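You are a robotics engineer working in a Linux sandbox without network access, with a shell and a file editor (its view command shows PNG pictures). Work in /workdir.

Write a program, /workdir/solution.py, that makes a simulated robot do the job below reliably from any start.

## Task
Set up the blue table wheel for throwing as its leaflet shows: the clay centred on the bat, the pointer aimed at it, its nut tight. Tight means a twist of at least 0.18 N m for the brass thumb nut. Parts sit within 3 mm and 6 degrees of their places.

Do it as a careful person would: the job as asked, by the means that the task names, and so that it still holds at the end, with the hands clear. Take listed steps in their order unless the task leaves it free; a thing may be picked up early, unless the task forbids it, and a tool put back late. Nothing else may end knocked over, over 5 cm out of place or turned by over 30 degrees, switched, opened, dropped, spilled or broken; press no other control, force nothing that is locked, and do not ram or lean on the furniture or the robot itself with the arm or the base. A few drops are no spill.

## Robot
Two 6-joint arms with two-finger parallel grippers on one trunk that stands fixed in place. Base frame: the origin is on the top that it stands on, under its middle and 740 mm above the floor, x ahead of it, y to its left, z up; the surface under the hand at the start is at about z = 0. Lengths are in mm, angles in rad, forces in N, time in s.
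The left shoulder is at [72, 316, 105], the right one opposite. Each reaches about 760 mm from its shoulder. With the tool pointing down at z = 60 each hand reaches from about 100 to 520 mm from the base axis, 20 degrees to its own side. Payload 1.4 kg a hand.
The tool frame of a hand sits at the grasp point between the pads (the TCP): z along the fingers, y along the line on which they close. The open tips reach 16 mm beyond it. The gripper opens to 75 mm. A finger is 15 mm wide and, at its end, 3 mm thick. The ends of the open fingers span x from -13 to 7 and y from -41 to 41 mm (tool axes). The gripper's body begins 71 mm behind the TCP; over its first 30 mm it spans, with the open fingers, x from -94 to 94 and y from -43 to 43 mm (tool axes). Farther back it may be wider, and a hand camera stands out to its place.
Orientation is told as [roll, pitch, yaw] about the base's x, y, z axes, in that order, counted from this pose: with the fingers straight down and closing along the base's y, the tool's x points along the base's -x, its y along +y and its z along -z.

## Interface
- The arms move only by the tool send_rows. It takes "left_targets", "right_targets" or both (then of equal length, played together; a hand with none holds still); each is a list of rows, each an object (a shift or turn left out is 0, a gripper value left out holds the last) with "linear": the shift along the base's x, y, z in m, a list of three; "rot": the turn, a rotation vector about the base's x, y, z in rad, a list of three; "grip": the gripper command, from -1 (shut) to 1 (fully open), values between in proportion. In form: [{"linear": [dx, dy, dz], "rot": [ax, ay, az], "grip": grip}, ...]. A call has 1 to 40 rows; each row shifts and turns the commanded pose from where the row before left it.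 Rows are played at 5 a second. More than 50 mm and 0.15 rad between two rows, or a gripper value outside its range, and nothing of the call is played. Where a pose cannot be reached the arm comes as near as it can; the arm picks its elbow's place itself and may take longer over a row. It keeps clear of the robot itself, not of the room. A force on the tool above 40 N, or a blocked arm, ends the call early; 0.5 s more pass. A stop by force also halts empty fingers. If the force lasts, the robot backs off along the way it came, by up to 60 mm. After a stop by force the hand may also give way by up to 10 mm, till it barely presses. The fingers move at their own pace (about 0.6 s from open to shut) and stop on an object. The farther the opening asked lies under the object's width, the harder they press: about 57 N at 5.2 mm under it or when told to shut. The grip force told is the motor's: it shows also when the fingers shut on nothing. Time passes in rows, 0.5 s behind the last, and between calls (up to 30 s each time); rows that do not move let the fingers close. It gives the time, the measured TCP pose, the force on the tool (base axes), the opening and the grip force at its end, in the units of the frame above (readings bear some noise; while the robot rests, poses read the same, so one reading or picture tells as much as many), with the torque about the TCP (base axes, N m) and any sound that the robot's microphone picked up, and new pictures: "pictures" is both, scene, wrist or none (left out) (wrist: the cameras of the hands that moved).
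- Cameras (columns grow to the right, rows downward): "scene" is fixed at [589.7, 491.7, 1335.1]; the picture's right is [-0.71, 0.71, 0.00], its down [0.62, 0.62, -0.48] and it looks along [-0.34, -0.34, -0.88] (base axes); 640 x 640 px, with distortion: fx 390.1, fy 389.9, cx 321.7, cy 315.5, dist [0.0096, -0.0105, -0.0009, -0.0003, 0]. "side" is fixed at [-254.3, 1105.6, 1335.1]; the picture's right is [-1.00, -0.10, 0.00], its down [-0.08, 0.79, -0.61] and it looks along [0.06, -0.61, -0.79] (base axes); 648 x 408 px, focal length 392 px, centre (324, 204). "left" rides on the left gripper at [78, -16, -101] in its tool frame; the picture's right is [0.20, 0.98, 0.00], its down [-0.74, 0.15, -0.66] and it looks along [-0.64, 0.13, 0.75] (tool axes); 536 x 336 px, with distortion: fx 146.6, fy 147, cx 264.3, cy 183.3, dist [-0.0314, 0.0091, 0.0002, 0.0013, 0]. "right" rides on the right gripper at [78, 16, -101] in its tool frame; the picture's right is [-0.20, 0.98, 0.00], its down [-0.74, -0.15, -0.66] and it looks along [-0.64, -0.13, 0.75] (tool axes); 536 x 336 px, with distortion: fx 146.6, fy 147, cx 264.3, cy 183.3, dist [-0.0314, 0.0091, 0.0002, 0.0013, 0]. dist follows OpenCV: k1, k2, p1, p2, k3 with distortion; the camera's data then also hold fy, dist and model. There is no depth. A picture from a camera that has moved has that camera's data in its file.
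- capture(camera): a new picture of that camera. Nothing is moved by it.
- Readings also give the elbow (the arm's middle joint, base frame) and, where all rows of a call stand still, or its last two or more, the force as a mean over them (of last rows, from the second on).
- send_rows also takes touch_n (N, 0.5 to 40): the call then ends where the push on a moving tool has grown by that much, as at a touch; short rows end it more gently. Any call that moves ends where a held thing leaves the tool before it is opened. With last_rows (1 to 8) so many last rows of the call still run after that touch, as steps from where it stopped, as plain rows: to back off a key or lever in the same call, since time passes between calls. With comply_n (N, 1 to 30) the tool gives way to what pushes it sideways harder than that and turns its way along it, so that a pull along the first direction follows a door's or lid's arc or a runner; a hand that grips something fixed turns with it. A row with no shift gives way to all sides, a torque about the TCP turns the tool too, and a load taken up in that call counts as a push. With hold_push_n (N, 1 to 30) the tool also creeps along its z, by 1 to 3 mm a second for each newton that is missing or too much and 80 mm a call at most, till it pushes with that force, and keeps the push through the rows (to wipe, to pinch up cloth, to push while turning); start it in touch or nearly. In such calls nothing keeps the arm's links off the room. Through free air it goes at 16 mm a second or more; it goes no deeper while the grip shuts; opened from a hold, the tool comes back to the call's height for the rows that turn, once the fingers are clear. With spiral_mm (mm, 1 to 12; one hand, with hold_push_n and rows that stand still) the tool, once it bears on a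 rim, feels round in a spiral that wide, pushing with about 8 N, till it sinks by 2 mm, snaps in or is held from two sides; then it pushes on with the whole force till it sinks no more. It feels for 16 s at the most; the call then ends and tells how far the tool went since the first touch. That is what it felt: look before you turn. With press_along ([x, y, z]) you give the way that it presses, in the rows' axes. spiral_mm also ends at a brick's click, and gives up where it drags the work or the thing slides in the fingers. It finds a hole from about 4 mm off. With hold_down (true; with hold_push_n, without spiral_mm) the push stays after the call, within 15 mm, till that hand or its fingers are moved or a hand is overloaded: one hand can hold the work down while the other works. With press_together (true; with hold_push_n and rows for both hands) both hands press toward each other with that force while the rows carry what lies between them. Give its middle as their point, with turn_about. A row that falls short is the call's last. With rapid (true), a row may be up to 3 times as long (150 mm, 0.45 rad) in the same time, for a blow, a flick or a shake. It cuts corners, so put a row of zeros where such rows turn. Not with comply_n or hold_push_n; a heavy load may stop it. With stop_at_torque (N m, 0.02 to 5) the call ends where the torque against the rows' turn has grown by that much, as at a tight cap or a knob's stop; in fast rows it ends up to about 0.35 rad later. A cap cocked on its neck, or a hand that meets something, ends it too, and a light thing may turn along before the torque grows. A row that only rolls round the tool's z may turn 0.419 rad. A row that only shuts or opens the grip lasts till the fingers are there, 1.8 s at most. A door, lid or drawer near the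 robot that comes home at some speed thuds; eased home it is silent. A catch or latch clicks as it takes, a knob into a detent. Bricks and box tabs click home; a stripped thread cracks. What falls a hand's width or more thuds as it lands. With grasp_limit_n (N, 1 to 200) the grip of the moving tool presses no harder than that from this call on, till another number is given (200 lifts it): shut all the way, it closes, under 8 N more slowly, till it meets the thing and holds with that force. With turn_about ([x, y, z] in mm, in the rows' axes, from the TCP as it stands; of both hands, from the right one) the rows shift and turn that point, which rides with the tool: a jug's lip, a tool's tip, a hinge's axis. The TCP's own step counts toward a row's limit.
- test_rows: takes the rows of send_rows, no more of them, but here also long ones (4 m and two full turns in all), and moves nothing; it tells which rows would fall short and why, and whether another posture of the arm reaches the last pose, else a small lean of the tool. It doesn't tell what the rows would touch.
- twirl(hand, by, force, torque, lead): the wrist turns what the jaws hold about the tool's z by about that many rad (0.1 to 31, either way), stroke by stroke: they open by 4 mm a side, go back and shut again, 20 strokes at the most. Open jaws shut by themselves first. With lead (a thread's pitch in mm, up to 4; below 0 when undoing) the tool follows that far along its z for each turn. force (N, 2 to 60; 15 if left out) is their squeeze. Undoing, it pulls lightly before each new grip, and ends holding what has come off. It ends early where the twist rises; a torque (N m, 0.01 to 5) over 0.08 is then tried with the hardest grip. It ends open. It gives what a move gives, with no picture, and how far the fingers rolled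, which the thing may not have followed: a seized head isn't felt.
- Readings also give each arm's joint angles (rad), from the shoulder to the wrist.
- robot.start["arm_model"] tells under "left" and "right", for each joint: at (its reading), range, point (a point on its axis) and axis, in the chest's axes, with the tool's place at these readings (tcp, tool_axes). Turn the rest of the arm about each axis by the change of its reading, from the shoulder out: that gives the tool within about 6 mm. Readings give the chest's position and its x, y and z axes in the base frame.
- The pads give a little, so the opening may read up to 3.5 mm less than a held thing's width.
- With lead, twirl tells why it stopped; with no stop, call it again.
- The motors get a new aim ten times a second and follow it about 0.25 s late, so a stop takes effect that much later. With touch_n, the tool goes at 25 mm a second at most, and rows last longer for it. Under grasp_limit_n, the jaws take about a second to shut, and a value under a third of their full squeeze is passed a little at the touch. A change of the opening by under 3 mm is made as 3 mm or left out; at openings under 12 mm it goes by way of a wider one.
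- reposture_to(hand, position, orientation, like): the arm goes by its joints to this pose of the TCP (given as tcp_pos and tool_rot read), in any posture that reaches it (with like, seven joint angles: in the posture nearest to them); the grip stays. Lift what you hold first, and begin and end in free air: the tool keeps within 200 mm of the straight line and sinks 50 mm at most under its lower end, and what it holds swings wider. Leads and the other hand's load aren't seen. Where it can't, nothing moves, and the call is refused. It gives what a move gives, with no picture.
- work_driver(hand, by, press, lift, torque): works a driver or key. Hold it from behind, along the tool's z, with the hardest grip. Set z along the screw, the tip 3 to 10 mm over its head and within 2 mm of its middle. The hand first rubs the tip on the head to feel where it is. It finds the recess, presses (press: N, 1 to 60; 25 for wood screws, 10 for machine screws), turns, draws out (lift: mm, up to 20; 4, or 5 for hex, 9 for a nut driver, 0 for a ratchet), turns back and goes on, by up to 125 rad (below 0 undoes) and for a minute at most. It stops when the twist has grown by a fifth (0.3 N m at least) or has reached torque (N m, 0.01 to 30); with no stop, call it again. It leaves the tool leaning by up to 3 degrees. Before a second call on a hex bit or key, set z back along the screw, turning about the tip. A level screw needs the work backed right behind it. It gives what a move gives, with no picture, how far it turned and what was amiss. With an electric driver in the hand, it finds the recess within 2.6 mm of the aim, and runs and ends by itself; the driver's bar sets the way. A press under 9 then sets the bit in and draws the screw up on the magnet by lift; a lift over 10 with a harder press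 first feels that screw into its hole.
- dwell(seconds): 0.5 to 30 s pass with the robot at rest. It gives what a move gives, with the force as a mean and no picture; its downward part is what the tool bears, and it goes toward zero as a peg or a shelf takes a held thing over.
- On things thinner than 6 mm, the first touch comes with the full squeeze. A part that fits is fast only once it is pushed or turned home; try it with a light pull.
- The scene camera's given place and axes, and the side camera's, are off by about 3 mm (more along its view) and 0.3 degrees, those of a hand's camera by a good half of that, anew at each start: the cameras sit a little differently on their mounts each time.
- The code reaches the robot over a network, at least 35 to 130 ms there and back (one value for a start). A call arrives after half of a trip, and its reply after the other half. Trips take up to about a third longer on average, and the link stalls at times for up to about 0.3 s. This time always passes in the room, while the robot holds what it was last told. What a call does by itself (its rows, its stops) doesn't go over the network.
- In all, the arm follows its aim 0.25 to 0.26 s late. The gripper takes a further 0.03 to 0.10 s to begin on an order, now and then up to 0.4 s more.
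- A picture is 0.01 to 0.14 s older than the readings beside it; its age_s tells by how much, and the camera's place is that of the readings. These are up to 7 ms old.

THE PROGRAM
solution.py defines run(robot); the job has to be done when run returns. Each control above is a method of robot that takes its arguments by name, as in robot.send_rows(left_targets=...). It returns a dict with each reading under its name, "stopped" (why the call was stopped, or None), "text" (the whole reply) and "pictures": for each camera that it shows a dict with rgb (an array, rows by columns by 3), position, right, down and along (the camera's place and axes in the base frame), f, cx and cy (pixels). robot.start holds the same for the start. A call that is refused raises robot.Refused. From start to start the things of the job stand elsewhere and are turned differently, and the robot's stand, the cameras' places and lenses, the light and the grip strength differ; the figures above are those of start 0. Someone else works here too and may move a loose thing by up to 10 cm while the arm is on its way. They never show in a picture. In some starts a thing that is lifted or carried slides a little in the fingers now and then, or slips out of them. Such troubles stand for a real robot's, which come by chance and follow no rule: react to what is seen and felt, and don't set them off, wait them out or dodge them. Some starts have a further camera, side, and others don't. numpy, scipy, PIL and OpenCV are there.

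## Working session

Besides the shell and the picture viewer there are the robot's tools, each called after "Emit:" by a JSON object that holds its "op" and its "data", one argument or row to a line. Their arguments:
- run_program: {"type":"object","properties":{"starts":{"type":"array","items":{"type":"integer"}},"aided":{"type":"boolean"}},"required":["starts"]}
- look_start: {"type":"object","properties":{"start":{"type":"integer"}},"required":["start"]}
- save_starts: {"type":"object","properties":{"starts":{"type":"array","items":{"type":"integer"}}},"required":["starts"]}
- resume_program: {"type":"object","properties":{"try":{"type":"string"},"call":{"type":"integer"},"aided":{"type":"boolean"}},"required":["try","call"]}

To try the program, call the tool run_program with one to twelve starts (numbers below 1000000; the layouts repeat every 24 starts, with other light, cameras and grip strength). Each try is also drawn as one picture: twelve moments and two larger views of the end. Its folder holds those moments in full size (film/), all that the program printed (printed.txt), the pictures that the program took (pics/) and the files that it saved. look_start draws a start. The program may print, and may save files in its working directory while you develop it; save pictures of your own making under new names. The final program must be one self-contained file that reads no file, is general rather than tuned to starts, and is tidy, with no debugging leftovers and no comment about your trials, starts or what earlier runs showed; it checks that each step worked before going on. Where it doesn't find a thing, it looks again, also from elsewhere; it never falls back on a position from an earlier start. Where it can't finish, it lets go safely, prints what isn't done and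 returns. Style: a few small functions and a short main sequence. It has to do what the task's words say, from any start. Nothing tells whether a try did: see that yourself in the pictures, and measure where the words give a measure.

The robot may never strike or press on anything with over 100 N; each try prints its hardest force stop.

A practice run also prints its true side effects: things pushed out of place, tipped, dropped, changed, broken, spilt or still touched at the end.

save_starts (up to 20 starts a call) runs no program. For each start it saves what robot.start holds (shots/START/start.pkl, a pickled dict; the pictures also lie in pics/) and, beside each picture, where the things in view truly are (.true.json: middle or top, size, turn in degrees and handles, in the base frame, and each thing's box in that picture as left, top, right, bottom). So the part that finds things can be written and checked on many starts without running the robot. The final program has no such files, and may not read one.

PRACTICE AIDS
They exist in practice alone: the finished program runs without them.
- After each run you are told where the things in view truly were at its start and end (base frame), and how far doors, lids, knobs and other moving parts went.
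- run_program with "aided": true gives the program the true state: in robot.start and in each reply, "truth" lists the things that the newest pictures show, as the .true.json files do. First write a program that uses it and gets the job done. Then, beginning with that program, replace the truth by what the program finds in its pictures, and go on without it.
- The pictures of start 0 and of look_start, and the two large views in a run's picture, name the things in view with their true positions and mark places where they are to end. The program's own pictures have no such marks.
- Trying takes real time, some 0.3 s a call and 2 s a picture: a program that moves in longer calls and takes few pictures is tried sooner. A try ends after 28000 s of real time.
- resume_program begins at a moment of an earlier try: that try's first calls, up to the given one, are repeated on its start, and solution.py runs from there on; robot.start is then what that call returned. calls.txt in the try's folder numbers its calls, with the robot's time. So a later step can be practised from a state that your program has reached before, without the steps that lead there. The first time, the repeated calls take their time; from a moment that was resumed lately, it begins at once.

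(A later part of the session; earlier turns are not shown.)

```bash
cd /workdir && cat src/60_arm.py src/70_cell.py
```

```text
# ------------------------------------------------------------------- the arms

PLAY = np.array([0.003, 0.0016, 0.0016, 0.003, 0.003, 0.0035])
# Joint offsets, sag for each N m, play, and the shift and turn of the arm's foot and of its tool.
MODEL_MEAN = np.r_[[0] * 6, [0, 0.0008, 0.0012, 0.004, 0.013, -0.015], [0] * 6, [2, 0, -1.5, 0, -0.015, 0], [0] * 6]
MODEL_SIGMA = np.r_[[0.008, 0.01, 0.012, 0.045, 0.035, 0.04], [0.001, 0.0008, 0.0012, 0.005, 0.007, 0.015], PLAY,
                    [2, 2, 3, 0.005, 0.008, 0.003], [2, 2, 2, 0.006, 0.006, 0.012]]
NO_LOAD = (0, 0, 0), 0.0


def rows_along(poses, grip):
    rows = [offset(A, B) for A, B in zip(poses, poses[1:])]
    return [dict(linear=list(v[:3] / 1000), rot=list(v[3:]), **({} if grip is None else {'grip': grip})) for v in rows]


def grip_for(opening):
    return None if opening is None else float(np.clip(opening / 37.5 - 1, -1, 1))


def least_gap(points, solids):
    return min([points[:, 2].min()] + [solid.gap(place(to_solid, points)).min() for to_solid, _, solid in solids])


def room(balls, solids, spare=0.0):
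    """The least gap from the balls to the table and the solids, as a share of the gap that they need."""
    points, size, need = balls[:, :3], balls[:, 3], 0.5 + balls[:, 3] / 3 + spare
    least = ((points[:, 2] - size) / need).min()
    for entry in solids:
        if isinstance(entry, np.ndarray):
            gap = (cdist(points, entry[:, :3]) - entry[:, 3]).min(1)
            least = min(least, ((gap - size) / need).min())
            continue
        to_solid, middle, solid = entry
        near = norm(points - middle, axis=1) < solid.radius + size + need
        if near.any():
            least = min(least, ((solid.gap(place(to_solid, points[near])) - size[near]) / need[near]).min())
    return min(least, 1.0)


class Arm:
    """An arm and its hand. Its pose is where the tool truly is, its reading what the motors tell."""

    def __init__(self, cell, side):
        self.cell, self.side, self.belief = cell, side, cell.belief
        self.chain = Chain(1 if side == 'right' else -1)
        self.index = self.belief.add(MODEL_SIGMA)
        self.plays = itertools.cycle([self.belief.add(PLAY) for _ in range(5)] + [self.index[12:18]])
        self.hold, self.payload, self.q, self.balked = None, NO_LOAD, np.zeros(6), []
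        self.fingers = {s: Body(self.belief, np.eye(4), parent=self, shape=FINGERS[s], name='finger') for s in FINGERS}
        self.palm = Body(self.belief, np.eye(4), parent=self, shape=PALM, name='palm')
        self.read(cell.robot.start)
        self.assume_errors()
        picture = cell.robot.start['pictures'][side]
        camera = pose(picture['position'])
        camera[:3, :3] = Rotation.from_matrix(np.transpose([picture[k] for k in ('right', 'down', 'along')])).as_matrix()
        self.camera = Body(self.belief, inv(self.reading) @ camera, [1.7] * 3 + [0.003] * 3, self)
        self.gain, self.parked = gain_for(picture), self.bulk(self.lookout(-25 * self.chain.sign))

    def assume_errors(self):
        """The joints' offsets turn the tool by some degrees, but shift it only a little where it starts."""
        screws, A = self.chain.screws(self.frames), np.eye(30)
        A[18:21, :6] = np.cross(self.reading[:3, 3], screws[3:].T).T - screws[:3]
        self.belief.mean[self.index] = MODEL_MEAN
        self.belief.cov[np.ix_(self.index, self.index)] = A * MODEL_SIGMA ** 2 @ A.T

    def read(self, reply):
        self.reading = pose(reply[self.side + '_tcp_pos'], Rotation.from_euler('xyz', reply[self.side + '_tool_rot']).as_rotvec()) @ DOWN
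        self.opening, self.force = reply[self.side + '_grip_width'], np.array(reply[self.side + '_contact_force'])
        self.twist = reply[self.side + '_wrist_torque'][2]
        q, _ = self.chain.joints(self.reading)
        self.belief.fade(self.index[12:18], np.exp(-np.abs(q - self.q) / 0.15), PLAY)
        self.q, self.frames = q, self.chain.frames(q)
        self.loads = self.chain.loads(self.frames, self.payload)
        for side, finger in self.fingers.items():
            finger.T = pose(side * self.opening / 2 * Y)

    def true_pose(self, q, loads):
        offsets, sag, play, foot, tip = self.belief.mean[self.index].reshape(5, 6)
        return step(foot) @ self.chain.frames(q + offsets + sag * loads + play)[6] @ step(tip)

    @property
    def pose(self):
        return self.true_pose(self.q, self.loads)

    def jacobian(self):
        J, screws = np.zeros((6, len(self.belief.mean))), self.chain.screws(self.frames)
        J[:, self.index] = np.hstack([screws, screws * self.loads, screws, np.eye(6), adjoint(self.pose)])
        return J

    def aim(self, T):
        """The reading at which the tool truly is at T."""
        A = T
        for _ in range(3):
            q, _ = self.chain.joints(A)
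            frames = self.chain.frames(q)
            A = frames[6] @ inv(self.true_pose(q, self.chain.loads(frames, self.payload))) @ T
        return A

    def balls(self, frames=None, T=None, opening=None):
        """Balls that fill the arm and its hand, as they are or with the tool at T."""
        frames, T = (self.frames, self.pose) if frames is None else (frames, T)
        hand = place_balls(T, hand_balls(round(self.opening if opening is None else opening), self.chain.sign))
        return np.vstack([hand] + [place_balls(frames[k], balls) for k, balls in ARM_BALLS.items()])

    def lookout(self, azimuth, out=0.0):
        """The frames with the hand high over the top and its camera looking down."""
        return self.chain.frames(np.array([self.chain.sign * azimuth * DEG, out, 1.35 - out, 1.4, np.pi / 2, 0]))

    def bulk(self, frames):
        """Balls that the other arm keeps out of when this one stands so."""
        upper_arm = place_balls(frames[1], np.array([(0, 0, z, 40) for z in range(-80, 300, 68)]))
        return np.vstack([self.balls(frames, frames[6], 75)[-17:], upper_arm]) + [0, 0, 0, 65]

    @property
    def other(self):
        return next(arm for arm in self.cell.arms if arm is not self)

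    @property
    def held(self):
        return [thing for thing in self.cell.things if thing.parent is self]

    def posture(self, T):
        """The joint angles for a true pose, and how far they and their readings are from the limits."""
        q, margin = self.chain.joints(T)
        return q, min(margin + 0.02, self.chain.joints(self.aim(T))[1]) if -0.02 < margin < 0.25 else margin

    def ease(self, T, opening, solids):
        """How well the arm can stand with its tool at T: 1 is in comfort, below 0 not at all."""
        q, margin = self.posture(T)
        if margin < 0.03:
            return margin - 0.03
        balls = self.balls(self.chain.frames(q), T, opening)
        from_foot = norm(place(T, self.camera.T[:3, 3])[:2] - self.chain.links[0, :2])
        ease = min((margin - 0.03) / 0.15, max(0.1, from_foot / 50 - 1.7), room(balls, solids + [self.other.parked]))
        return ease * 0.3 ** sum(apart(T, other) < 20 for other in self.balked)

    def travel(self, T, opening=None):
        """Goes to the true pose T in an arc by the joints, clear of everything."""
        for _ in range(3):
            stopped = self.send([self.chain.frames(q)[6] for q in self.route(T, opening)[1:]], opening)['stopped']
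            if norm(offset(self.pose, T)[:3]) < 18:
                return
        self.balked.append(T)
        raise Failed(f'the {self.side} arm was held up on its way ({stopped or "out of reach"})')

    def route(self, T, opening):
        """The lowest arc that has room."""
        solids, best = self.cell.solids(self.held) + [self.other.bulk(self.other.frames)], (-np.inf, None)
        for knots in self.detours(self.aim(T)):
            path = self.arc(knots)
            best = max(best, (self.clearance(path, opening, solids), path), key=lambda b: b[0])
            if best[0] > 0.85:
                break
        if best[0] < -0.1:
            self.balked.append(T)
            raise Failed(f'no clear way for the {self.side} arm')
        log('   route', round(best[0], 2), max(self.chain.frames(q)[6][2, 3] for q in best[1]).round())
        return best[1]

    def detours(self, reading):
        """Fours of postures that span ever higher ways to a reading: first over both ends, then with the arm drawn in."""
        chance, (goal, _) = np.random.default_rng(0), self.chain.joints(reading)
        for rise in np.linspace(0, 300, 50):
            over = [self.chain.joints(lifted(T, rise * chance.uniform(0.3, 1)))[0] for T in (self.reading, reading)]
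            yield np.array([self.q, *over, goal])
        for rise in np.linspace(0.2, 1.6, 100):
            high = np.r_[chance.uniform([-0.7, 0.7, 1.0], [0.3, 1.3, 1.4]), np.pi / 2]
            knots = self.q + np.outer([0, *chance.uniform([0, 0.7], [0.3, 1]), 1], goal - self.q)
            knots[1:3, 1:5] += rise * chance.uniform(0.3, 1, (2, 1)) * (high - knots[1:3, 1:5])
            yield knots

    def arc(self, knots):
        """Postures along the curve that four postures span, a row apart, slow at both ends."""
        def curve(n):
            t = np.linspace(0, 1, n + 1)[:, None]
            t = t - 0.7 * np.sin(2 * np.pi * t) / (2 * np.pi)
            blend = np.hstack([(1 - t) ** 3, 3 * t * (1 - t) ** 2, 3 * t * t * (1 - t), t ** 3])
            return (blend @ knots).clip(np.minimum(LOWER + 0.13, ends.min(0)), np.maximum(UPPER - 0.13, ends.max(0)))
        ends = knots[::3].clip(LOWER + 0.02, UPPER - 0.02)
        poses = [self.chain.frames(q)[6] for q in curve(12)]
        steps = np.array([offset(A, B) for A, B in zip(poses, poses[1:])])
        return curve(int(12 * max(norm(steps[:, :3], axis=1).max() / 40, norm(steps[:, 3:], axis=1).max() / 0.125)) + 2)

    def clearance(self, path, opening, solids):
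        """The room for the arm and its load along a path; it needs more, the farther it is from the ends."""
        frames = [self.chain.frames(q) for q in path]
        load = [np.c_[place(part.local, part.shape.points), np.zeros(len(part.shape.points))] for part in self.held]
        balls, spare = [], []
        for row, (q, F) in enumerate(zip(path[1:], frames[1:])):
            T = self.true_pose(q, self.chain.loads(F, self.payload))
            away = min(apart(F[6], end[6]) for end in (frames[0], frames[-1]))
            balls.append(np.vstack([self.balls(F, T, opening if row > 1 else None)] + [place_balls(T, b) for b in load]))
            spare.append(np.full(len(balls[-1]), min(0.35 * away, 20)))
        return room(np.vstack(balls), solids, np.concatenate(spare))

    def call(self, control, **options):
        reply = getattr(self.cell.robot, control)(**options)
        for arm in self.cell.arms:
            arm.read(reply)
        return reply

    def send(self, readings, opening=None, **options):
        """Goes through these readings, a row to each; gives the last reply."""
        rows = rows_along([self.reading, *readings], grip_for(opening))
        for k in range(0, len(rows), 40):
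            reply = self.call('send_rows', **{self.side + '_targets': rows[k:k + 40]}, **options)
            if self.held and (self.opening < self.hold.grasp.width / 2 or 'left the tool' in (reply['stopped'] or '')):
                raise Lost(self.held[0], 'slipped out of the fingers')
            if reply['stopped']:
                break
        return reply

    def move(self, T, opening=None, pace=25, **options):
        """Goes straight to the true pose T, by pace mm a row."""
        v = offset(self.reading, self.chain.within_range(self.aim(self.chain.within_range(T))))
        n = int(max(norm(v[:3]) / pace, norm(v[3:]) / 0.12)) + 1
        return self.send([shifted(self.reading, v * (k + 1) / n) for k in range(n)], opening, **options)

    def reach(self, T, within=0.7, **options):
        """Moves to T and takes up what the soft joints leave undone."""
        for share in (1, 0.7, 0.6, 0.6, 0.5):
            reply = self.move(between(self.pose, T, share), **options)
            if reply['stopped'] or norm(offset(self.pose, T) * [1, 1, 0.6, 40, 40, 40]) < within:
                break
        return reply

    def swing(self, centre, angle, sink=0.0, **options):
        """Turns the hand about the upright through a point."""
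        start, shares = self.pose, np.linspace(0, 1, int(abs(angle) / 0.1) + 2)[1:]
        poses = [pose(centre - sink * min(4 * s, 1) * Z, angle * s * Z) @ pose(-centre) @ start for s in shares]
        return self.send([self.aim(T) for T in poses], **options)

    def grip(self, opening, **options):
        return self.send([self.reading], opening, **options)

    def frozen(self):
        """The camera, the palm and the fingers, tied to the present posture."""
        still, bodies = copy.copy(self), [copy.copy(body) for body in (self.camera, self.palm, *self.fingers.values())]
        for body in bodies:
            body.parent = still
        return bodies

    def view(self, picture=None):
        picture = picture or self.grip(None, pictures='wrist')['pictures'][self.side]
        (camera, *hand), others = self.frozen(), self.other.balls()
        return View(picture, self.gain, camera, hand + self.other.frozen()[2:], self.cell.things, others[others[:, 3] > 8])

    def snapshot(self, *wanted):
        """Looks, and gives the view for later use; it keeps the joints' present play to itself."""
        view = self.view()
        self.look(*wanted, view=view)
        self.index = np.r_[self.index[:12], next(self.plays), self.index[18:]]
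        self.belief.fade(self.index[12:18], 0, PLAY)
        return view

    def look(self, *wanted, view=None):
        """Takes a picture and learns from all that it shows; gives how well each thing fits."""
        view = view or self.view()
        if self.opening > 60 and not self.held:
            for finger in view.hand[1:3]:
                view.observe(finger)
        eye = self.camera.pose[:3, 3]
        near = [b for b in self.cell.things if b not in wanted and norm(b.pose[:3, 3] - eye) < 450 + b.shape.radius]
        return {body: view.observe(body, body in wanted) for body in [*wanted, *near]}


# ------------------------------------------------------------ finding the parts

NO_EDGES = np.zeros((0, 12))
# What stands round the wheel and must be left alone: its leaflet, the other kit and that kit's leaflet.
BENCH = Shape(Solid(np.vstack([block(110, 216, 0, 0, 316), block(36, 216, 285, 285, 390)])),
              *[Solid(rod(24, 0, top, x, -500)) for x, top in ((-120, 11), (-42, 11), (36, 11), (115, 39))],
              Solid(block(140, 35, 0, 75, 0, -595)), Solid(block(160, 100, 0, 200, 0, -750)),
              Solid(np.vstack([block(120, 220, 0, 0, 296, -760), block(40, 220, 290, 290, 376, -760)])), edges=NO_EDGES)
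TRUNK = Shape(Solid(block(40, 40, 0, 900)), *[Solid(points) for y in (300, -300) for points in
                                               (block(40, 105, 0, 12, 60, y), rod(60, 0, 160, 60, y))], edges=NO_EDGES)
REST = Shape(*[Solid(block(55, 6, -28, 0, y=y)) for y in (36, -36)], Solid(block(6, 30, -28, -18)))
IN_RACK = [('pin', (-50, 0, 30)), ('pin', (-5, 0, 30)), ('post', (45, 0, 4))]
GRID = 3
FAR_EDGE = 750
TONES = np.array([(1 / 3, 1 / 3, 1 / 3), (1, -1.22, 0.22), (0.133, 1.133, -0.867)])


class Looks(NamedTuple):
    """How a part shows on the top. Colours are brightness, redness and yellowness against the top's."""
    colour: tuple
    spread: tuple
    level: float          # the height of its outline over its origin
    headings: np.ndarray  # those that look different
    feet: tuple = (0,)    # the heights at which it may lie


LOOKS = {
    'wheel': Looks((-0.2, -0.62, -0.76), (1, 0.35, 0.4), DECK, np.arange(-40, 41, 10) * DEG),
    'pan': Looks((0.5, -0.115, -0.16), (0.9, 0.06, 0.18), 20, turns(24)),
    'head': Looks((0.6, -0.13, -0.22), (0.6, 0.06, 0.15), 20, turns(18) / 2),
    'bat': Looks((-0.3, 0.6, -0.16), (1, 0.3, 0.3), 9, turns(18) / 2, (28, 0)),
    'rack': Looks((0.3, 0, 0.16), (0.45, 0.06, 0.1), 30, turns(36)),
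    'pointer': Looks((-1.3, -0.05, -0.85), (0.9, 0.3, 0.45), 7, turns(36)),
    'ball': Looks((-0.1, -0.08, 0.25), (0.8, 0.045, 0.15), 22, turns(1)),
    'nut': Looks((-0.45, -0.08, 0.8), (0.8, 0.25, 0.45), 10, turns(1)),
}


@functools.lru_cache
def stencil(name, heading):
    """Weights that are positive on a part's outline from above and negative round it."""
    shape, gap = SHAPES[name], round(LOOKS[name].level / 2.5 / GRID)
    n = int(norm(shape.points[:, :2], axis=1).max() / GRID) + gap + 4
    points = np.stack(np.mgrid[-n:n + 1, -n:n + 1, -1:0], -1).reshape(-1, 3) * GRID @ spin(heading)[:3, :3]
    inside = shape.hides(3000 * Z, points).reshape(2 * n + 1, -1)
    away = cv2.distanceTransform(np.uint8(~inside), cv2.DIST_L2, 5)
    ring = (away > gap) & (away <= gap + 3)
    return inside / inside.sum() - 0.8 * ring / ring.sum()


def plane(level):
    """A grid of points at one height over the top."""
    x, y = np.mgrid[20:780:GRID, -520:950:GRID]
    return np.stack([x, y, np.full(x.shape, level)], -1)


def sharpness(view, points):
    """How well the picture shows these points of the top; 0 where something known hides the top."""
    eye = view.camera.pose[:3, 3]
    rays = points.reshape(-1, 3) - eye
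    weight = (-rays[:, 2] * 500 ** 2 / norm(rays, axis=1) ** 3) ** 2
    weight *= (rays[:, 2] < 0) & (weight > 0.03)
    weight[weight > 0] *= view.in_sight(None, eye + (rays * (0.5 - eye[2]) / rays[:, 2:])[weight > 0])
    return np.minimum(weight, 2).reshape(points.shape[:-1])


def tones(view, points):
    uv = np.float32(view.pixels(place(inv(view.camera.pose), points)))
    return np.log(cv2.remap(view.image, uv, None, cv2.INTER_LINEAR) + 8) @ TONES.T


def top_colour(view):
    points = plane(0)[::4, ::4]
    seen, colour = tones(view, points)[sharpness(view, points) > 0], np.array([4.45, 0.18, 2.46])
    for width in (0.07, 0.06, 0.04, 0.04):
        alike = (np.abs(seen - colour) < [1, width, 2 * width]).all(1)
        colour = np.median(seen[alike], 0) if alike.any() else colour
    return colour


def guesses(views, name):
    """The few poses at which a part's outline covers its colour best, each with its score."""
    looks, maps = LOOKS[name], []
    for foot in looks.feet:
        points, likeness, total = plane(foot + looks.level), 0, 0.05
        for view in views:
            weight = cv2.resize(sharpness(view, points[1::3, 1::3]), points.shape[1::-1])
            off = (tones(view, points) - top_colour(view) - looks.colour) / looks.spread
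            likeness += weight * np.exp(-np.square(np.square(off)).sum(2))
            total += weight
        maps.append([cv2.filter2D(np.float32(likeness / total), -1, stencil(name, a), borderType=cv2.BORDER_CONSTANT)
                     for a in looks.headings])
    scores = np.array(maps)
    least = max(0.15, 0.75 * scores.max())
    for _ in range(4):
        f, k, i, j = np.unravel_index(scores.argmax(), scores.shape)
        if scores[f, k, i, j] > least:
            yield pose([*points[i, j, :2], looks.feet[f]], looks.headings[k] * Z), scores[f, k, i, j]
        scores[f, np.cos(looks.headings - looks.headings[k]) > 0.95, max(i - 6, 0):i + 7, max(j - 6, 0):j + 7] = 0


class Cell:
    """The robot, the things that it has seen and those that it still misses."""

    def __init__(self, robot):
        self.robot, self.belief = robot, Belief()
        self.things = [Body(self.belief, np.eye(4), shape=TRUNK)]
        self.arms = [Arm(self, side) for side in ('left', 'right')]
        self.missing = [Body(self.belief, None, np.ones(6), shape=SHAPES[name], name=name)
                        for name in ('wheel', 'head', 'pan', 'pan', 'bat', 'rack', 'pointer', 'ball', 'nut')]

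    def named(self, name):
        return [thing for thing in self.things if thing.name == name]

    def solids(self, without=()):
        posed = [(thing.pose, solid) for thing in self.things if thing not in without for solid in thing.shape.solids]
        return [(inv(T), place(T, solid.middle), solid) for T, solid in posed]

    def seek(self, views):
        """Looks for the missing parts in these pictures."""
        sigma = [6, 6, 0.2, 0.002, 0.002, 0.12]
        for part in list(self.missing):
            if part.name != 'wheel' and not self.named('wheel'):
                break
            best = 0, None, []
            for T, score in guesses(views, part.name):
                part.put(T, sigma)
                worth = {view: sharpness(view, place(T, part.shape.points)).mean() for view in views}
                good = sorted([view for view in views if worth[view] > 0.1 * max(worth.values())], key=worth.get)[::-1]
                fit = np.mean([view.match(part, True).fit for view in good[:2]] or 0)
                log('      cand', part.name, show(T), round(score, 2), round(fit, 2), len(good))
                if fit > (0.2 if part.name == 'ball' else 0.45):
                    best = max(best, (fit + score, T, good), key=lambda b: b[0])
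            if best[0]:
                part.put(best[1], sigma)
                first, *rest = best[2]
                match = first.match(part, True)
                part.loosen([50, 50, 0, 0, 0, 0.3], part.pose)
                first.observe(part, match=match)
                for view in rest:
                    view.observe(part, True)
                self.enter(part)

    def enter(self, part):
        """Adds a part that was found, and what goes with it."""
        self.missing.remove(part)
        self.things.append(part)
        if part.name == 'wheel':
            self.things.append(Body(self.belief, np.eye(4), parent=part, shape=BENCH))
        if part.name == 'bat' and part.pose[2, 3] > 20:
            self.things.append(Body(self.belief, part.pose, [2, 2, 0.5, 0.005, 0.005, 0.05], shape=REST, name='rest'))
        if part.name == 'rack':
            part.shape = SHAPES['bare rack']
            self.things += [Body(self.belief, pose(at), [0.5, 0.5, 0.2, 0.01, 0.01, 0.03], part, SHAPES[name], name)
                            for name, at in IN_RACK]

    def ground(self, points):
        """The height of the parts that lie at each of these points of the top."""
        height, parts = np.zeros(len(points)), [thing for thing in self.things if thing.name]
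        for rise in 2.0 ** np.arange(7, -2, -1):
            height += rise * ~unhidden(1e5 * Z, points + np.outer(height + rise, Z), parts)
        return height

    def bears(self, part, T, within):
        """Whether the part could lie at T: on the top or on another part, and inside nothing."""
        points, fixed = place(T, part.shape.points), [thing for thing in self.things if not thing.name]
        return (points[:, 0].max() < FAR_EDGE and least_gap(points, self.solids()) > -within
                and least_gap(points, self.solids(fixed)) < within)

    def levelled(self, part, T, lie):
        """The pose near T at which the part lies level so."""
        middle, (x, y, _) = place(T, part.shape.middle), (T @ inv(lie))[:3, 0]
        T = pose(middle * [1, 1, 0], np.arctan2(y, x) * Z) @ pose(-place(lie, part.shape.middle) * [1, 1, 0]) @ lie
        points = place(T, part.shape.points)
        return lifted(T, np.percentile(self.ground(points * [1, 1, 0]), 85))

    def hunt(self, part, lies, views, point, reach):
        """The likeliest poses for a part that lies about a point in one of several ways, level or not."""
        chance, size, found = np.random.default_rng(0), part.shape.radius, []
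        tilt = 0.25 if size > 50 else 0.03
        spots = chance.normal(size=(30000, 3)) * [reach, reach, 0]
        spots[:, 2] = self.ground(point + spots + chance.normal(size=spots.shape) * [size / 3, size / 3, 0])
        for lie, heading in itertools.product(lies, turns(12)):
            level = pose(point, heading * Z) @ pose(-place(lie, part.shape.middle) * [1, 1, 0])
            T, A = level @ lie, adjoint(inv(lie))
            shifts = spots[chance.integers(len(spots), size=min(150 * reach, 9000))] @ level[:3, :3]
            leans = chance.normal(size=(len(shifts), 3)) * [tilt * size, tilt, tilt] * chance.integers(2, size=(len(shifts), 1))
            moves = np.c_[shifts + leans[:, :1] * Z, leans[:, 1:], chance.uniform(-0.27, 0.27, len(shifts))] @ A.T
            doubt = A * np.square([2 * reach, 2 * reach, 150, tilt, tilt, 0.3]) @ A.T
            score, move = search([(view, view.edges(part, T, alone=True)) for view in views], T, moves, doubt,
                                 [r for r in BLURS[:-1] if r < max(4, size / 5)])
            found.append((score, T @ step(move), lie))
        return [(T, lie) for _, T, lie in sorted(found, key=lambda f: -f[0]) if self.bears(part, T, 12)]
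```

```bash
cd /workdir && cat src/50_vision.py src/75_grasps.py
```

```text
# --------------------------------------------------------------------- vision

SEEN = 0.35  # the least share of a thing's edges that must be found in a picture
THERE = 0.45  # the share that shows it to be still in its place
FOUND = 0.52  # and to be in a new one
SWELL = 1.0  # pixels
BLURS = (8, 8, 5, 3, 2, 2, 1)


def gradients(image):
    return [cv2.Sobel(np.float32(image), -1, *order, scale=1 / 8) for order in ((1, 0), (0, 1))]


def gain_for(picture):
    """The factor that brings a camera's edges to a standard strength."""
    return float(70 / np.percentile(norm(np.dstack(gradients(picture['rgb'])), axis=2), 98))


def unhidden(eye, points, bodies):
    """Which of the points none of the bodies hides from the eye."""
    seen = np.ones(len(points), bool)
    for body in bodies:
        to_body = inv(body.pose)
        seen[seen] = ~body.shape.hides(place(to_body, eye), place(to_body, points[seen]))
    return seen


def search(sights, T, moves, doubt, blurs=BLURS):
    """Breeds from some motions of a body at T the one that brings its edges onto those in the pictures."""
    chance, firm = np.random.default_rng(0), inv(doubt)
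    sights = [(view, E[::len(E) // 120 + 1]) for view, E in sights if len(E)]
    stiffness = sum(view.stiffness(E, T) for view, E in sights) / len(sights)
    for r in blurs:
        score = sum(view.nearness(E, T, moves, r) for view, E in sights) / len(sights) - 0.003 * (moves @ firm * moves).sum(1)
        best = moves[np.argsort(-score)[:60]]
        spread = np.linalg.cholesky(inv(4 * firm + stiffness / (0.3 * r) ** 2))
        moves = np.vstack([best, np.repeat(best, 14, 0) + chance.normal(size=(840, 6)) @ spread.T])
    return score.max(), best[0]


class Match(NamedTuple):
    fit: float      # the share of the edges in sight that were found
    support: float  # how many these are
    pose: np.ndarray
    move: np.ndarray
    information: np.ndarray
    pull: np.ndarray


class View:
    """A picture, with the camera's body and the things that may block its sight."""

    def __init__(self, picture, gain, camera, hand, things, balls):
        self.gain, self.camera, self.hand, self.things, self.balls = gain, camera, hand, things, balls
        self.image = picture['rgb'].astype(np.float32)
        self.size = np.array(self.image.shape[1::-1])
        self.focal = np.array([picture['f'], picture.get('fy', picture['f'])])
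        self.centre = np.array([picture['cx'], picture['cy']])
        self.dist = [float(k) for k in picture.get('dist', np.zeros(5))]
        self.unexplained = np.ones(self.image.shape[:2], np.float32)

    def pixels(self, points):
        """Where points, given in the camera's frame, lie in the picture."""
        depth = np.maximum(points[..., 2], 1e-3)
        x, y = (points[..., 0] / depth).clip(-3, 3), (points[..., 1] / depth).clip(-3, 3)
        k1, k2, p1, p2, k3 = self.dist
        r = np.minimum(x * x + y * y, 5)
        gain = 1 + r * (k1 + r * (k2 + r * k3))
        return np.stack([x * gain + 2 * p1 * x * y + p2 * (r + 2 * x * x),
                         y * gain + p1 * (r + 2 * y * y) + 2 * p2 * x * y], -1) * self.focal + self.centre

    def covers(self, uv):
        return ((uv > 2) & (uv < self.size - 3)).all(-1)

    def in_sight(self, body, points):
        """Which of the points, given in the base frame, are in the picture and not hidden by another body."""
        camera = self.camera.pose
        Q = place(inv(camera), points)
        seen = self.covers(self.pixels(Q)) & (Q[:, 2] > 20)
        for ball in self.balls[norm(self.balls[:, :3] - camera[:3, 3], axis=1) < norm(Q, axis=1).max(initial=0) + 40]:
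            seen &= ~crosses(camera[:3, 3], points, ball[:3], ball[3])
        seen[seen] = unhidden(camera[:3, 3], points[seen], [other for other in self.hand + self.things if other is not body])
        return seen

    def edges(self, body, T, alone=False):
        """The creases and outlines that are in sight with the body at T."""
        E, eye = body.shape.edges, place(inv(T), self.camera.pose[:3, 3])
        rays = eye - E[:, :3]
        E = E[((E[:, 6:9] * E[:, 9:]).sum(1) < 0.6) | ((rays * E[:, 6:9]).sum(1) * (rays * E[:, 9:]).sum(1) < 0)]
        E = E if alone else E[self.in_sight(body, place(T, E[:, :3]))]
        return E[~body.shape.hides(eye, E[:, :3])] if body.shape.grow < 0 else E

    def project(self, E, T):
        """The edges' pixels, normals and weights, and how a motion of their body shifts the pixels."""
        T = inv(self.camera.pose) @ T
        Q = place(T, E[:, :3])
        uv = self.pixels(Q)
        along = self.pixels(Q + E[:, 3:6] @ T[:3, :3].T) - uv
        slope = np.stack([(self.pixels(Q + 0.1 * axis) - uv) * 10 for axis in T[:3, :3].T], 2)
        return (uv, unit(along) @ [[0, 1], [-1, 0]], np.minimum(norm(along, axis=1), 2.5) / 2.5,
                np.concatenate([slope, np.cross(E[:, None, :3], slope)], 2))

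    def edge_maps(self):
        """For each blur and each of eight directions: how near each pixel is to such an edge."""
        gx, gy = gradients(self.image * self.gain)
        xx, xy, yy = [(a * b).sum(2) for a, b in ((gx, gx), (gx, gy), (gy, gy))]
        power = [c * c * xx + 2 * c * s * xy + s * s * yy for c, s in np.float32([np.cos(turns(16)), np.sin(turns(16))]).T[:8]]
        strength = [self.unexplained * p / (p + 50) * (p / (xx + yy + 1)) ** 3 for p in power]
        return {r: np.array([cv2.GaussianBlur(cv2.dilate(s, np.ones((r | 1, r | 1))), (0, 0), r / 2) -
                             0.6 * cv2.blur(cv2.dilate(s, np.ones((r | 1, r | 1))), (31, 31)) for s in strength])
                for r in set(BLURS)}

    def blank_known(self):
        """Keeps the known things' edges, and all of those that have none, out of the edge maps."""
        for body in self.things:
            u, v = self.project(self.edges(body, body.pose), body.pose)[0].round().astype(int).T
            self.unexplained[v, u] = 0
            for solid in body.shape.solids * (not len(body.shape.edges)):
                Q = place(inv(self.camera.pose) @ body.pose, solid.edges[:, :3])
                Q = Q[Q[:, 2] > 0.35 * np.abs(Q[:, :2]).max(1)]
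                if len(Q):
                    cv2.fillConvexPoly(self.unexplained, cv2.convexHull(np.int32(self.pixels(Q))), 0)
        self.unexplained = cv2.erode(self.unexplained, np.ones((4, 4)))

    def stiffness(self, E, T):
        """The mean square by which a motion of the body shifts its edges across themselves."""
        _, across, weight, J = self.project(E, T)
        J = np.einsum('ni,nij->nj', across, J)
        return J.T * weight @ J / weight.sum()

    def nearness(self, E, T, moves, blur):
        """For each motion of the body: how near its edges come to like ones in the picture."""
        weight, T = self.project(E, T)[2], inv(self.camera.pose) @ T
        turned = np.float32(Rotation.from_rotvec(-moves[:, 3:]).as_matrix() @ T[:3, :3].T)
        Q = np.float32(E[:, :3]) @ turned + np.float32(place(T, moves[:, None, :3]))
        uv = self.pixels(Q)
        along = self.pixels(Q + np.float32(E[:, 3:6]) @ turned) - uv
        way = np.int32(np.arctan2(along[..., 1], along[..., 0]) * 8 / np.pi + 12.5) % 8
        u, v = [np.int32(uv[..., k] + 0.5).clip(0, self.size[k] - 1) for k in (0, 1)]
        return (self.edge_maps[blur][way, v, u] * self.covers(uv)) @ weight / weight.sum()

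    def nearest_edge(self, uv, across, reach):
        """The distance across to the likeliest edge at each pixel, and the edge's strength."""
        s = np.arange(-reach.max() - 1, reach.max() + 1.1, 0.5)
        grid, along = uv[:, None] + across[:, None] * s[:, None], across[:, None, ::-1] * [1, -1]
        profile = sum(cv2.remap(self.image, np.float32(grid + k * along), None, cv2.INTER_CUBIC,
                                borderMode=cv2.BORDER_REPLICATE) for k in (-0.9, 0, 0.9)) / 3
        slope = norm(profile[:, 2:] - profile[:, :-2], axis=2) * self.gain
        a, b, c = slope[:, :-2], slope[:, 1:-1], slope[:, 2:]
        where = s[2:-2] + 0.25 * (c - a) / np.maximum(2 * b - a - c, 1e-6)
        b = b * ((b > a) & (b >= c) & (np.abs(where) < reach[:, None]))
        best = np.arange(len(uv)), (np.minimum(b, 25) * np.exp(-(s[2:-2] / reach[:, None]) ** 2)).argmax(1)
        return where[best] * (b[best] > 0), b[best] ** 2 / (b[best] ** 2 + 100)

    def refine(self, body, move, doubt, reaches):
        """Fits the body to the nearest edges, starting from a motion of it."""
        for k, reach in enumerate(reaches):
            T = body.pose @ step(move)
            if k % 4 == 0:
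                E = self.edges(body, T)
            if len(E) < 6:
                return Match(0.0, 0.0, T, move, np.zeros((6, 6)), np.zeros(6))
            uv, across, length, J = self.project(E, T)
            J = np.einsum('ni,nij->nj', across, J)
            reach = 1.6 + np.minimum(2.5 * np.sqrt((J @ doubt * J).sum(1)), reach)
            miss, strength = self.nearest_edge(uv, across, reach)
            weight = length * strength / ((0.3 * reach) ** 2 + miss ** 2)
            # Blur makes a thing look stouter or slimmer, which must not be taken for its distance.
            swell = (unit(J[:, :3]) * unit(E[:, 6:9] + E[:, 9:])).sum(1)
            J = J - np.outer(swell, swell * weight @ J) / (swell ** 2 @ weight + 1 / SWELL ** 2)
            information, pull = J.T * weight @ J, J.T * weight @ miss
            last, move = move, np.linalg.solve(inv(doubt) + information, pull + information @ move)
        fit = np.average(strength * (np.abs(miss) < 0.9), weights=length)
        # Errors that many edges share set a floor under what one picture can tell.
        ray, size = place(inv(T), self.camera.pose[:3, 3]) - body.shape.middle, norm(uv.std(0)) + 1
        floor = np.diag([0.08 ** 2] * 3 + [(0.15 / size) ** 2] * 3)
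        floor[:3, :3] += np.outer(ray, ray) * (0.25 / size) ** 2
        A = adjoint(pose(body.shape.middle)) * max(1, 0.75 / (fit + 0.01)) ** 3
        soften = inv(np.eye(6) + information @ A @ floor @ A.T)
        return Match(fit, fit * length.sum(), T, last, soften @ information, soften @ pull)

    def match(self, body, thorough):
        """The best fit near the body's pose; a thorough one also tries farther off."""
        A = body.motion_against(self.camera)
        doubt = A @ body.belief.cov @ A.T + 1e-4 * np.diag(SURPRISE ** 2)
        best = self.refine(body, np.zeros(6), doubt, (8, 6, 4, 3, 2, 1, 0.5, 0))
        if thorough and 0 < best.fit < 0.85:
            doubt = 2 * doubt + body.spread(*body.slack)
            moves = np.random.default_rng(0).normal(size=(2000, 6)) @ np.linalg.cholesky(doubt).T
            _, move = search([(self, self.edges(body, body.pose))], body.pose, moves, doubt)
            other = self.refine(body, move, doubt, (2, 2, 1, 1, 0.5, 0))
            if other.support > best.support + 18 * body.held and other.fit > best.fit + (0.15 if body.held else 0.04):
                if body.parent and other.fit > best.fit + 0.15:
                    body.loosen(*body.slack)
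                return other
        return best

    def observe(self, body, thorough=False, match=None):
        """Corrects the belief by the body's edges; gives the share of them that fits."""
        match, belief = match or self.match(body, thorough), body.belief
        if match.fit > SEEN:
            prior, seen = belief.mean.copy(), inv(self.camera.pose) @ match.pose
            for _ in range(3):
                A = body.motion_against(self.camera)
                gain = belief.cov @ A.T @ inv(np.eye(6) + match.information @ A @ belief.cov @ A.T)
                error = offset(np.eye(4), inv(body.pose) @ self.camera.pose @ seen) + A @ (belief.mean - prior)
                belief.mean = prior + gain @ (match.pull + match.information @ error)
            cov = belief.cov - gain @ match.information @ A @ belief.cov
            belief.cov = (cov + cov.T) / 2
        return match.fit


# --------------------------------------------------------------------- grasps

PAD = np.array([(7.1, 0, -40), (7.1, 0, 16), (-3.5, 0, 16), (-53, 0, -40)])


def pinch(point, heading, tilt, depth, lean=0.0):
    """The tool with its pads centred on a point and reaching some depth below it."""
    outline = place(tool((0, 0, 0), 0, tilt), PAD)
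    low = outline[:, 2].argmin()
    z = outline[low, 2] + depth
    x = np.mean([np.interp(z, side[:, 2], side[:, 0]) for side in (outline[low::-1], outline[low:])])
    return pose(point, heading * Z) @ spin(lean, X) @ tool((-x, 0, -z), 0, tilt)


class Grasp(NamedTuple):
    tool: np.ndarray   # in the part's frame
    askew: np.ndarray  # the same before the fingers have lined the part up
    point: np.ndarray  # between the pads
    width: float
    cost: float
    lie: np.ndarray    # how the part rests when it is taken so


# The ways in which a part may rest on a level face.
UPRIGHT = np.eye(4)
ROD_SIDE, PIN_OVER = pose(6 * Z, np.pi / 2 * Y), pose(10 * Z, np.pi * Y)
NUT_SIDE, NUT_OVER = pose(13.2 * Z, np.pi / 2 * Y), pose(14.2 * Z, np.pi * Y)
POINTER_END, POINTER_OVER = pose(11 * Z, -np.pi / 2 * Y), pose(14.8 * Z, np.pi * X)
POINTER_SIDES = [pose(11 * Z, side * np.pi / 2 * X) for side in (1, -1)]
STEEP = range(-40, 56, 5)
SKEWS = -0.2, -0.1, 0.1, 0.2


def grasps(spots, width, depth, tilts, best_tilt, lie=UPRIGHT, skews=()):
    """All pinches at the spots (point, heading, lean, cost) of a part that rests so."""
    found = []
    for (point, heading, lean, cost), tilt, skew in itertools.product(spots, tilts, (0, *skews)):
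        point = np.array(point, float)
        T = inv(lie) @ pinch(place(lie, point), heading, tilt * DEG, depth, lean)
        askew = pose(point + abs(skew) * width / 2 * lie[2, 2] * Z, skew * X) @ pose(-point) @ T
        found.append(Grasp(T, askew, point, width, cost + abs(tilt - best_tilt) / 120 + 0.8 * abs(skew) ** 0.5, lie))
    return found


def around(point, n, first=0.0, cost=0.0):
    return [(point, first + a, 0, cost) for a in turns(n)]


class Kind(NamedTuple):
    """How a part is handled."""
    grasps: list
    gap: float       # from each open finger to the part
    force: float     # the most that it is squeezed with
    mass: float
    symmetry: int    # how many turns about its axis look the same
    sink: float      # how far it goes down onto its seat
    waits: tuple = (UPRIGHT,)  # how it may be put down between two grasps


KINDS = {
    'pan': Kind(grasps([((118.6 * np.cos(a), 118.6 * np.sin(a), 32), a + side * np.pi / 2, side * 0.185, abs(a - np.pi / 2) / 3)
                        for a in np.arange(30, 151, 10) * DEG for side in (1, -1)], 3.8, 14, range(-10, 51, 10), 15),
                12, 200, 0.15, 1, 16),
    'head': Kind(grasps(around((0, 0, 20), 2, np.pi / 2), 51, 10, range(0, 51, 5), 20), 8.5, 200, 0.4, 2, 18),
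    'pin': Kind(grasps(around((0, 0, 5), 24), 12, 3, range(0, 61, 10), 10) +
                grasps(around((0, 0, 8), 2) + around((0, 0, 10.5), 2, 0, 0.1), 12, 4, STEEP, -30, ROD_SIDE, (-0.5, -0.25, 0.25, 0.5)) +
                grasps(around((0, 0, 3), 24), 12, 4.5, STEEP, 45, PIN_OVER), 9, 200, 0, 24, 12, (ROD_SIDE,)),
    'bat': Kind(grasps(around((69.5, 0, 9), 2, np.pi / 2) + around((-69.5, 0, 9), 2, np.pi / 2), 17, 7.5, range(-5, 56, 5), 15),
                7.5, 200, 0.2, 2, 10),
    'ball': Kind(grasps(around((0, 0, 19), 24), 52, 8, range(0, 51, 10), 15), 12, 6, 0.12, 24, 0),
    'post': Kind(grasps([spot for z in (50, 65, 80, 100) for spot in around((0, 0, z), 4, 0, z / 400)], 12, 10, range(30, 81, 5), 45) +
                 grasps([spot for z in (60, 80, 100) for spot in around((0, 0, z), 2, 0, z / 400)], 12, 4, STEEP, -20,
                        ROD_SIDE, (-0.3, 0.3)), 19, 200, 0.05, 4, 30, (ROD_SIDE,)),
    'pointer': Kind(grasps(around((0, 0, 8), 2), 22, 5.5, range(-10, 56, 5), 20, skews=SKEWS) +
                    grasps([spot for x in (30, 45, 60) for spot in around((x, 0, 5), 2, 0, x / 150)], 12, 3.5, range(-10, 56, 5), 20,
                           skews=SKEWS) +
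                    grasps(around((40, 0, 5), 2), 12, 4, range(-60, 41, 5), -40, POINTER_END) +
                    grasps(around((45, 0, 5), 2), 12, 4, STEEP, 0, POINTER_OVER) +
                    [g for lie in POINTER_SIDES for g in grasps(around((45, 0, 5), 2), 9, 4, STEEP, 0, lie)],
                    8, 200, 0.02, 1, 26, (UPRIGHT, POINTER_END)),
    'nut': Kind(grasps(around((0, 0, 8.5), 24), 26.4, 4.5, range(10, 56, 5), 25) +
                grasps(around((0, 0, 9.5), 2), 26.4, 4.5, STEEP, -30, NUT_SIDE) +
                grasps(around((0, 0, 8), 24), 26.4, 3.5, STEEP, 45, NUT_OVER), 10, 200, 0.05, 24, 4.5, (UPRIGHT, NUT_SIDE)),
}


def lies_of(name):
    return list({id(grasp.lie): grasp.lie for grasp in KINDS[name].grasps}.values()) if name in KINDS else [UPRIGHT]


def backed_off(T, name):
    """Where the open hand waits before it takes a part, and goes after it has let go."""
    return lifted(T, 10) @ pose(-50 * Z) if name == 'post' else lifted(T, 50 if name == 'ball' else 32)


def like(T, name):
    return [T @ spin(a) for a in turns(KINDS[name].symmetry)]


def drop_at(spot):
    """A part that is not upright may be let go this far over the top."""
    return 0 if spot[2, 2] > 0.9 else 10


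class Hold(NamedTuple):
    merit: float
    arm: Arm
    grasp: Grasp
    opening: float


class Planner:
    """Chooses the hand and the grasp for a part."""

    def __init__(self, cell, part):
        self.cell, self.part, self.kind = cell, part, KINDS[part.name]
        self.solids, self.known = cell.solids([part]), {}

    def ease(self, hold, T, rise):
        if T[2, 2] > 0 or abs(T[2, 1]) > 0.7:
            return -1.0
        key = hold.arm.side, hold.opening, rise, (T.round(2) + 0.0).tobytes()
            ease = 1.0
            for at in (T, lifted(T, max(rise + 7, 16)), backed_off(T, self.part.name)):
                if ease > 0:
                    ease = min(ease, hold.arm.ease(at, hold.opening, self.solids))
            self.known[key] = ease

    def sift(self, holds, poses, rise, taking=False):
        """Those of the holds that also serve at one of the poses, best first."""
        rated = [(hold, max(self.ease(hold, T @ (hold.grasp.askew if taking else hold.grasp.tool), rise) for T in poses)) for hold in holds]
        return sorted([hold._replace(merit=min(hold.merit, ease - hold.grasp.cost)) for hold, ease in rated if ease > 0],
                      key=lambda hold: -hold.merit)

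    def holds(self, lie):
        gap = self.kind.gap if lie is UPRIGHT else 7
        return [Hold(1 - grasp.cost, arm, grasp, grasp.width + 2 * gap)
                for grasp in self.kind.grasps if grasp.lie is lie for arm in self.cell.arms]

    def plan(self, T, seats, detour=True):
        """(merit, hold, spot): the hold for the part at T, and where to put it down if it can't go to a seat in one."""
        now = max(lies_of(self.part.name), key=lambda lie: (T @ inv(lie))[2, 2])
        first = self.sift(self.holds(now), [T], self.kind.sink * (now is UPRIGHT), taking=True)
        best = max([(hold.merit, hold, None) for hold in self.sift(first, seats, self.kind.sink)[:1]] + [(-9, None, None)],
                   key=lambda way: way[0])
        for lie in self.kind.waits:
            if best[0] < 0.3 and first and (lie is UPRIGHT or now is not UPRIGHT):
                last = self.sift([hold for hold in self.holds(lie) if hold.merit > 0.3], seats, self.kind.sink)[:24]
                for spot in self.spots(lie):
                    onward = self.sift(last, [spot], 0)
                    hither = onward and onward[0].merit - 0.35 > best[0] and self.bring(first[:30 if lie is now else 120], spot)
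                    if hither and min(hither[0].merit, onward[0].merit) - 0.35 > best[0]:
                        best = min(hither[0].merit, onward[0].merit) - 0.35, hither[0], spot
        for spot in self.spots(now, *self.kind.waits) if detour and first and best[1] is None else ():
            hither = self.bring(first[:60], spot)
            if hither and self.plan(spot, seats, False)[0] > -0.3:
                return hither[0].merit, hither[0], spot
        return best

    def bring(self, holds, spot):
        return self.sift(holds, like(lifted(spot, drop_at(spot)), self.part.name), 0)

    def spots(self, *lies):
        """Free places round the wheel where the part may wait."""
        wheel = self.cell.named('wheel')[0].pose
        for lie, (x, y) in itertools.product(lies, ((0, 220), (-100, -235), (-40, -215), (-30, 290))):
            centred = pose(-place(lie, self.part.shape.middle) * [1, 1, 0]) @ lie
            for heading in turns(24)[:24 // self.kind.symmetry] if lie is UPRIGHT else turns(12):
                spot = pose(place(wheel, np.array([x, y, 0])) * [1, 1, 0], heading * Z) @ centred
                if self.is_free(spot):
                    yield spot

    def is_free(self, spot):
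        points = place(lifted(spot, 16), self.part.shape.points)
        return room(np.c_[points, np.zeros(len(points))], self.solids, 15) > 0.95
```

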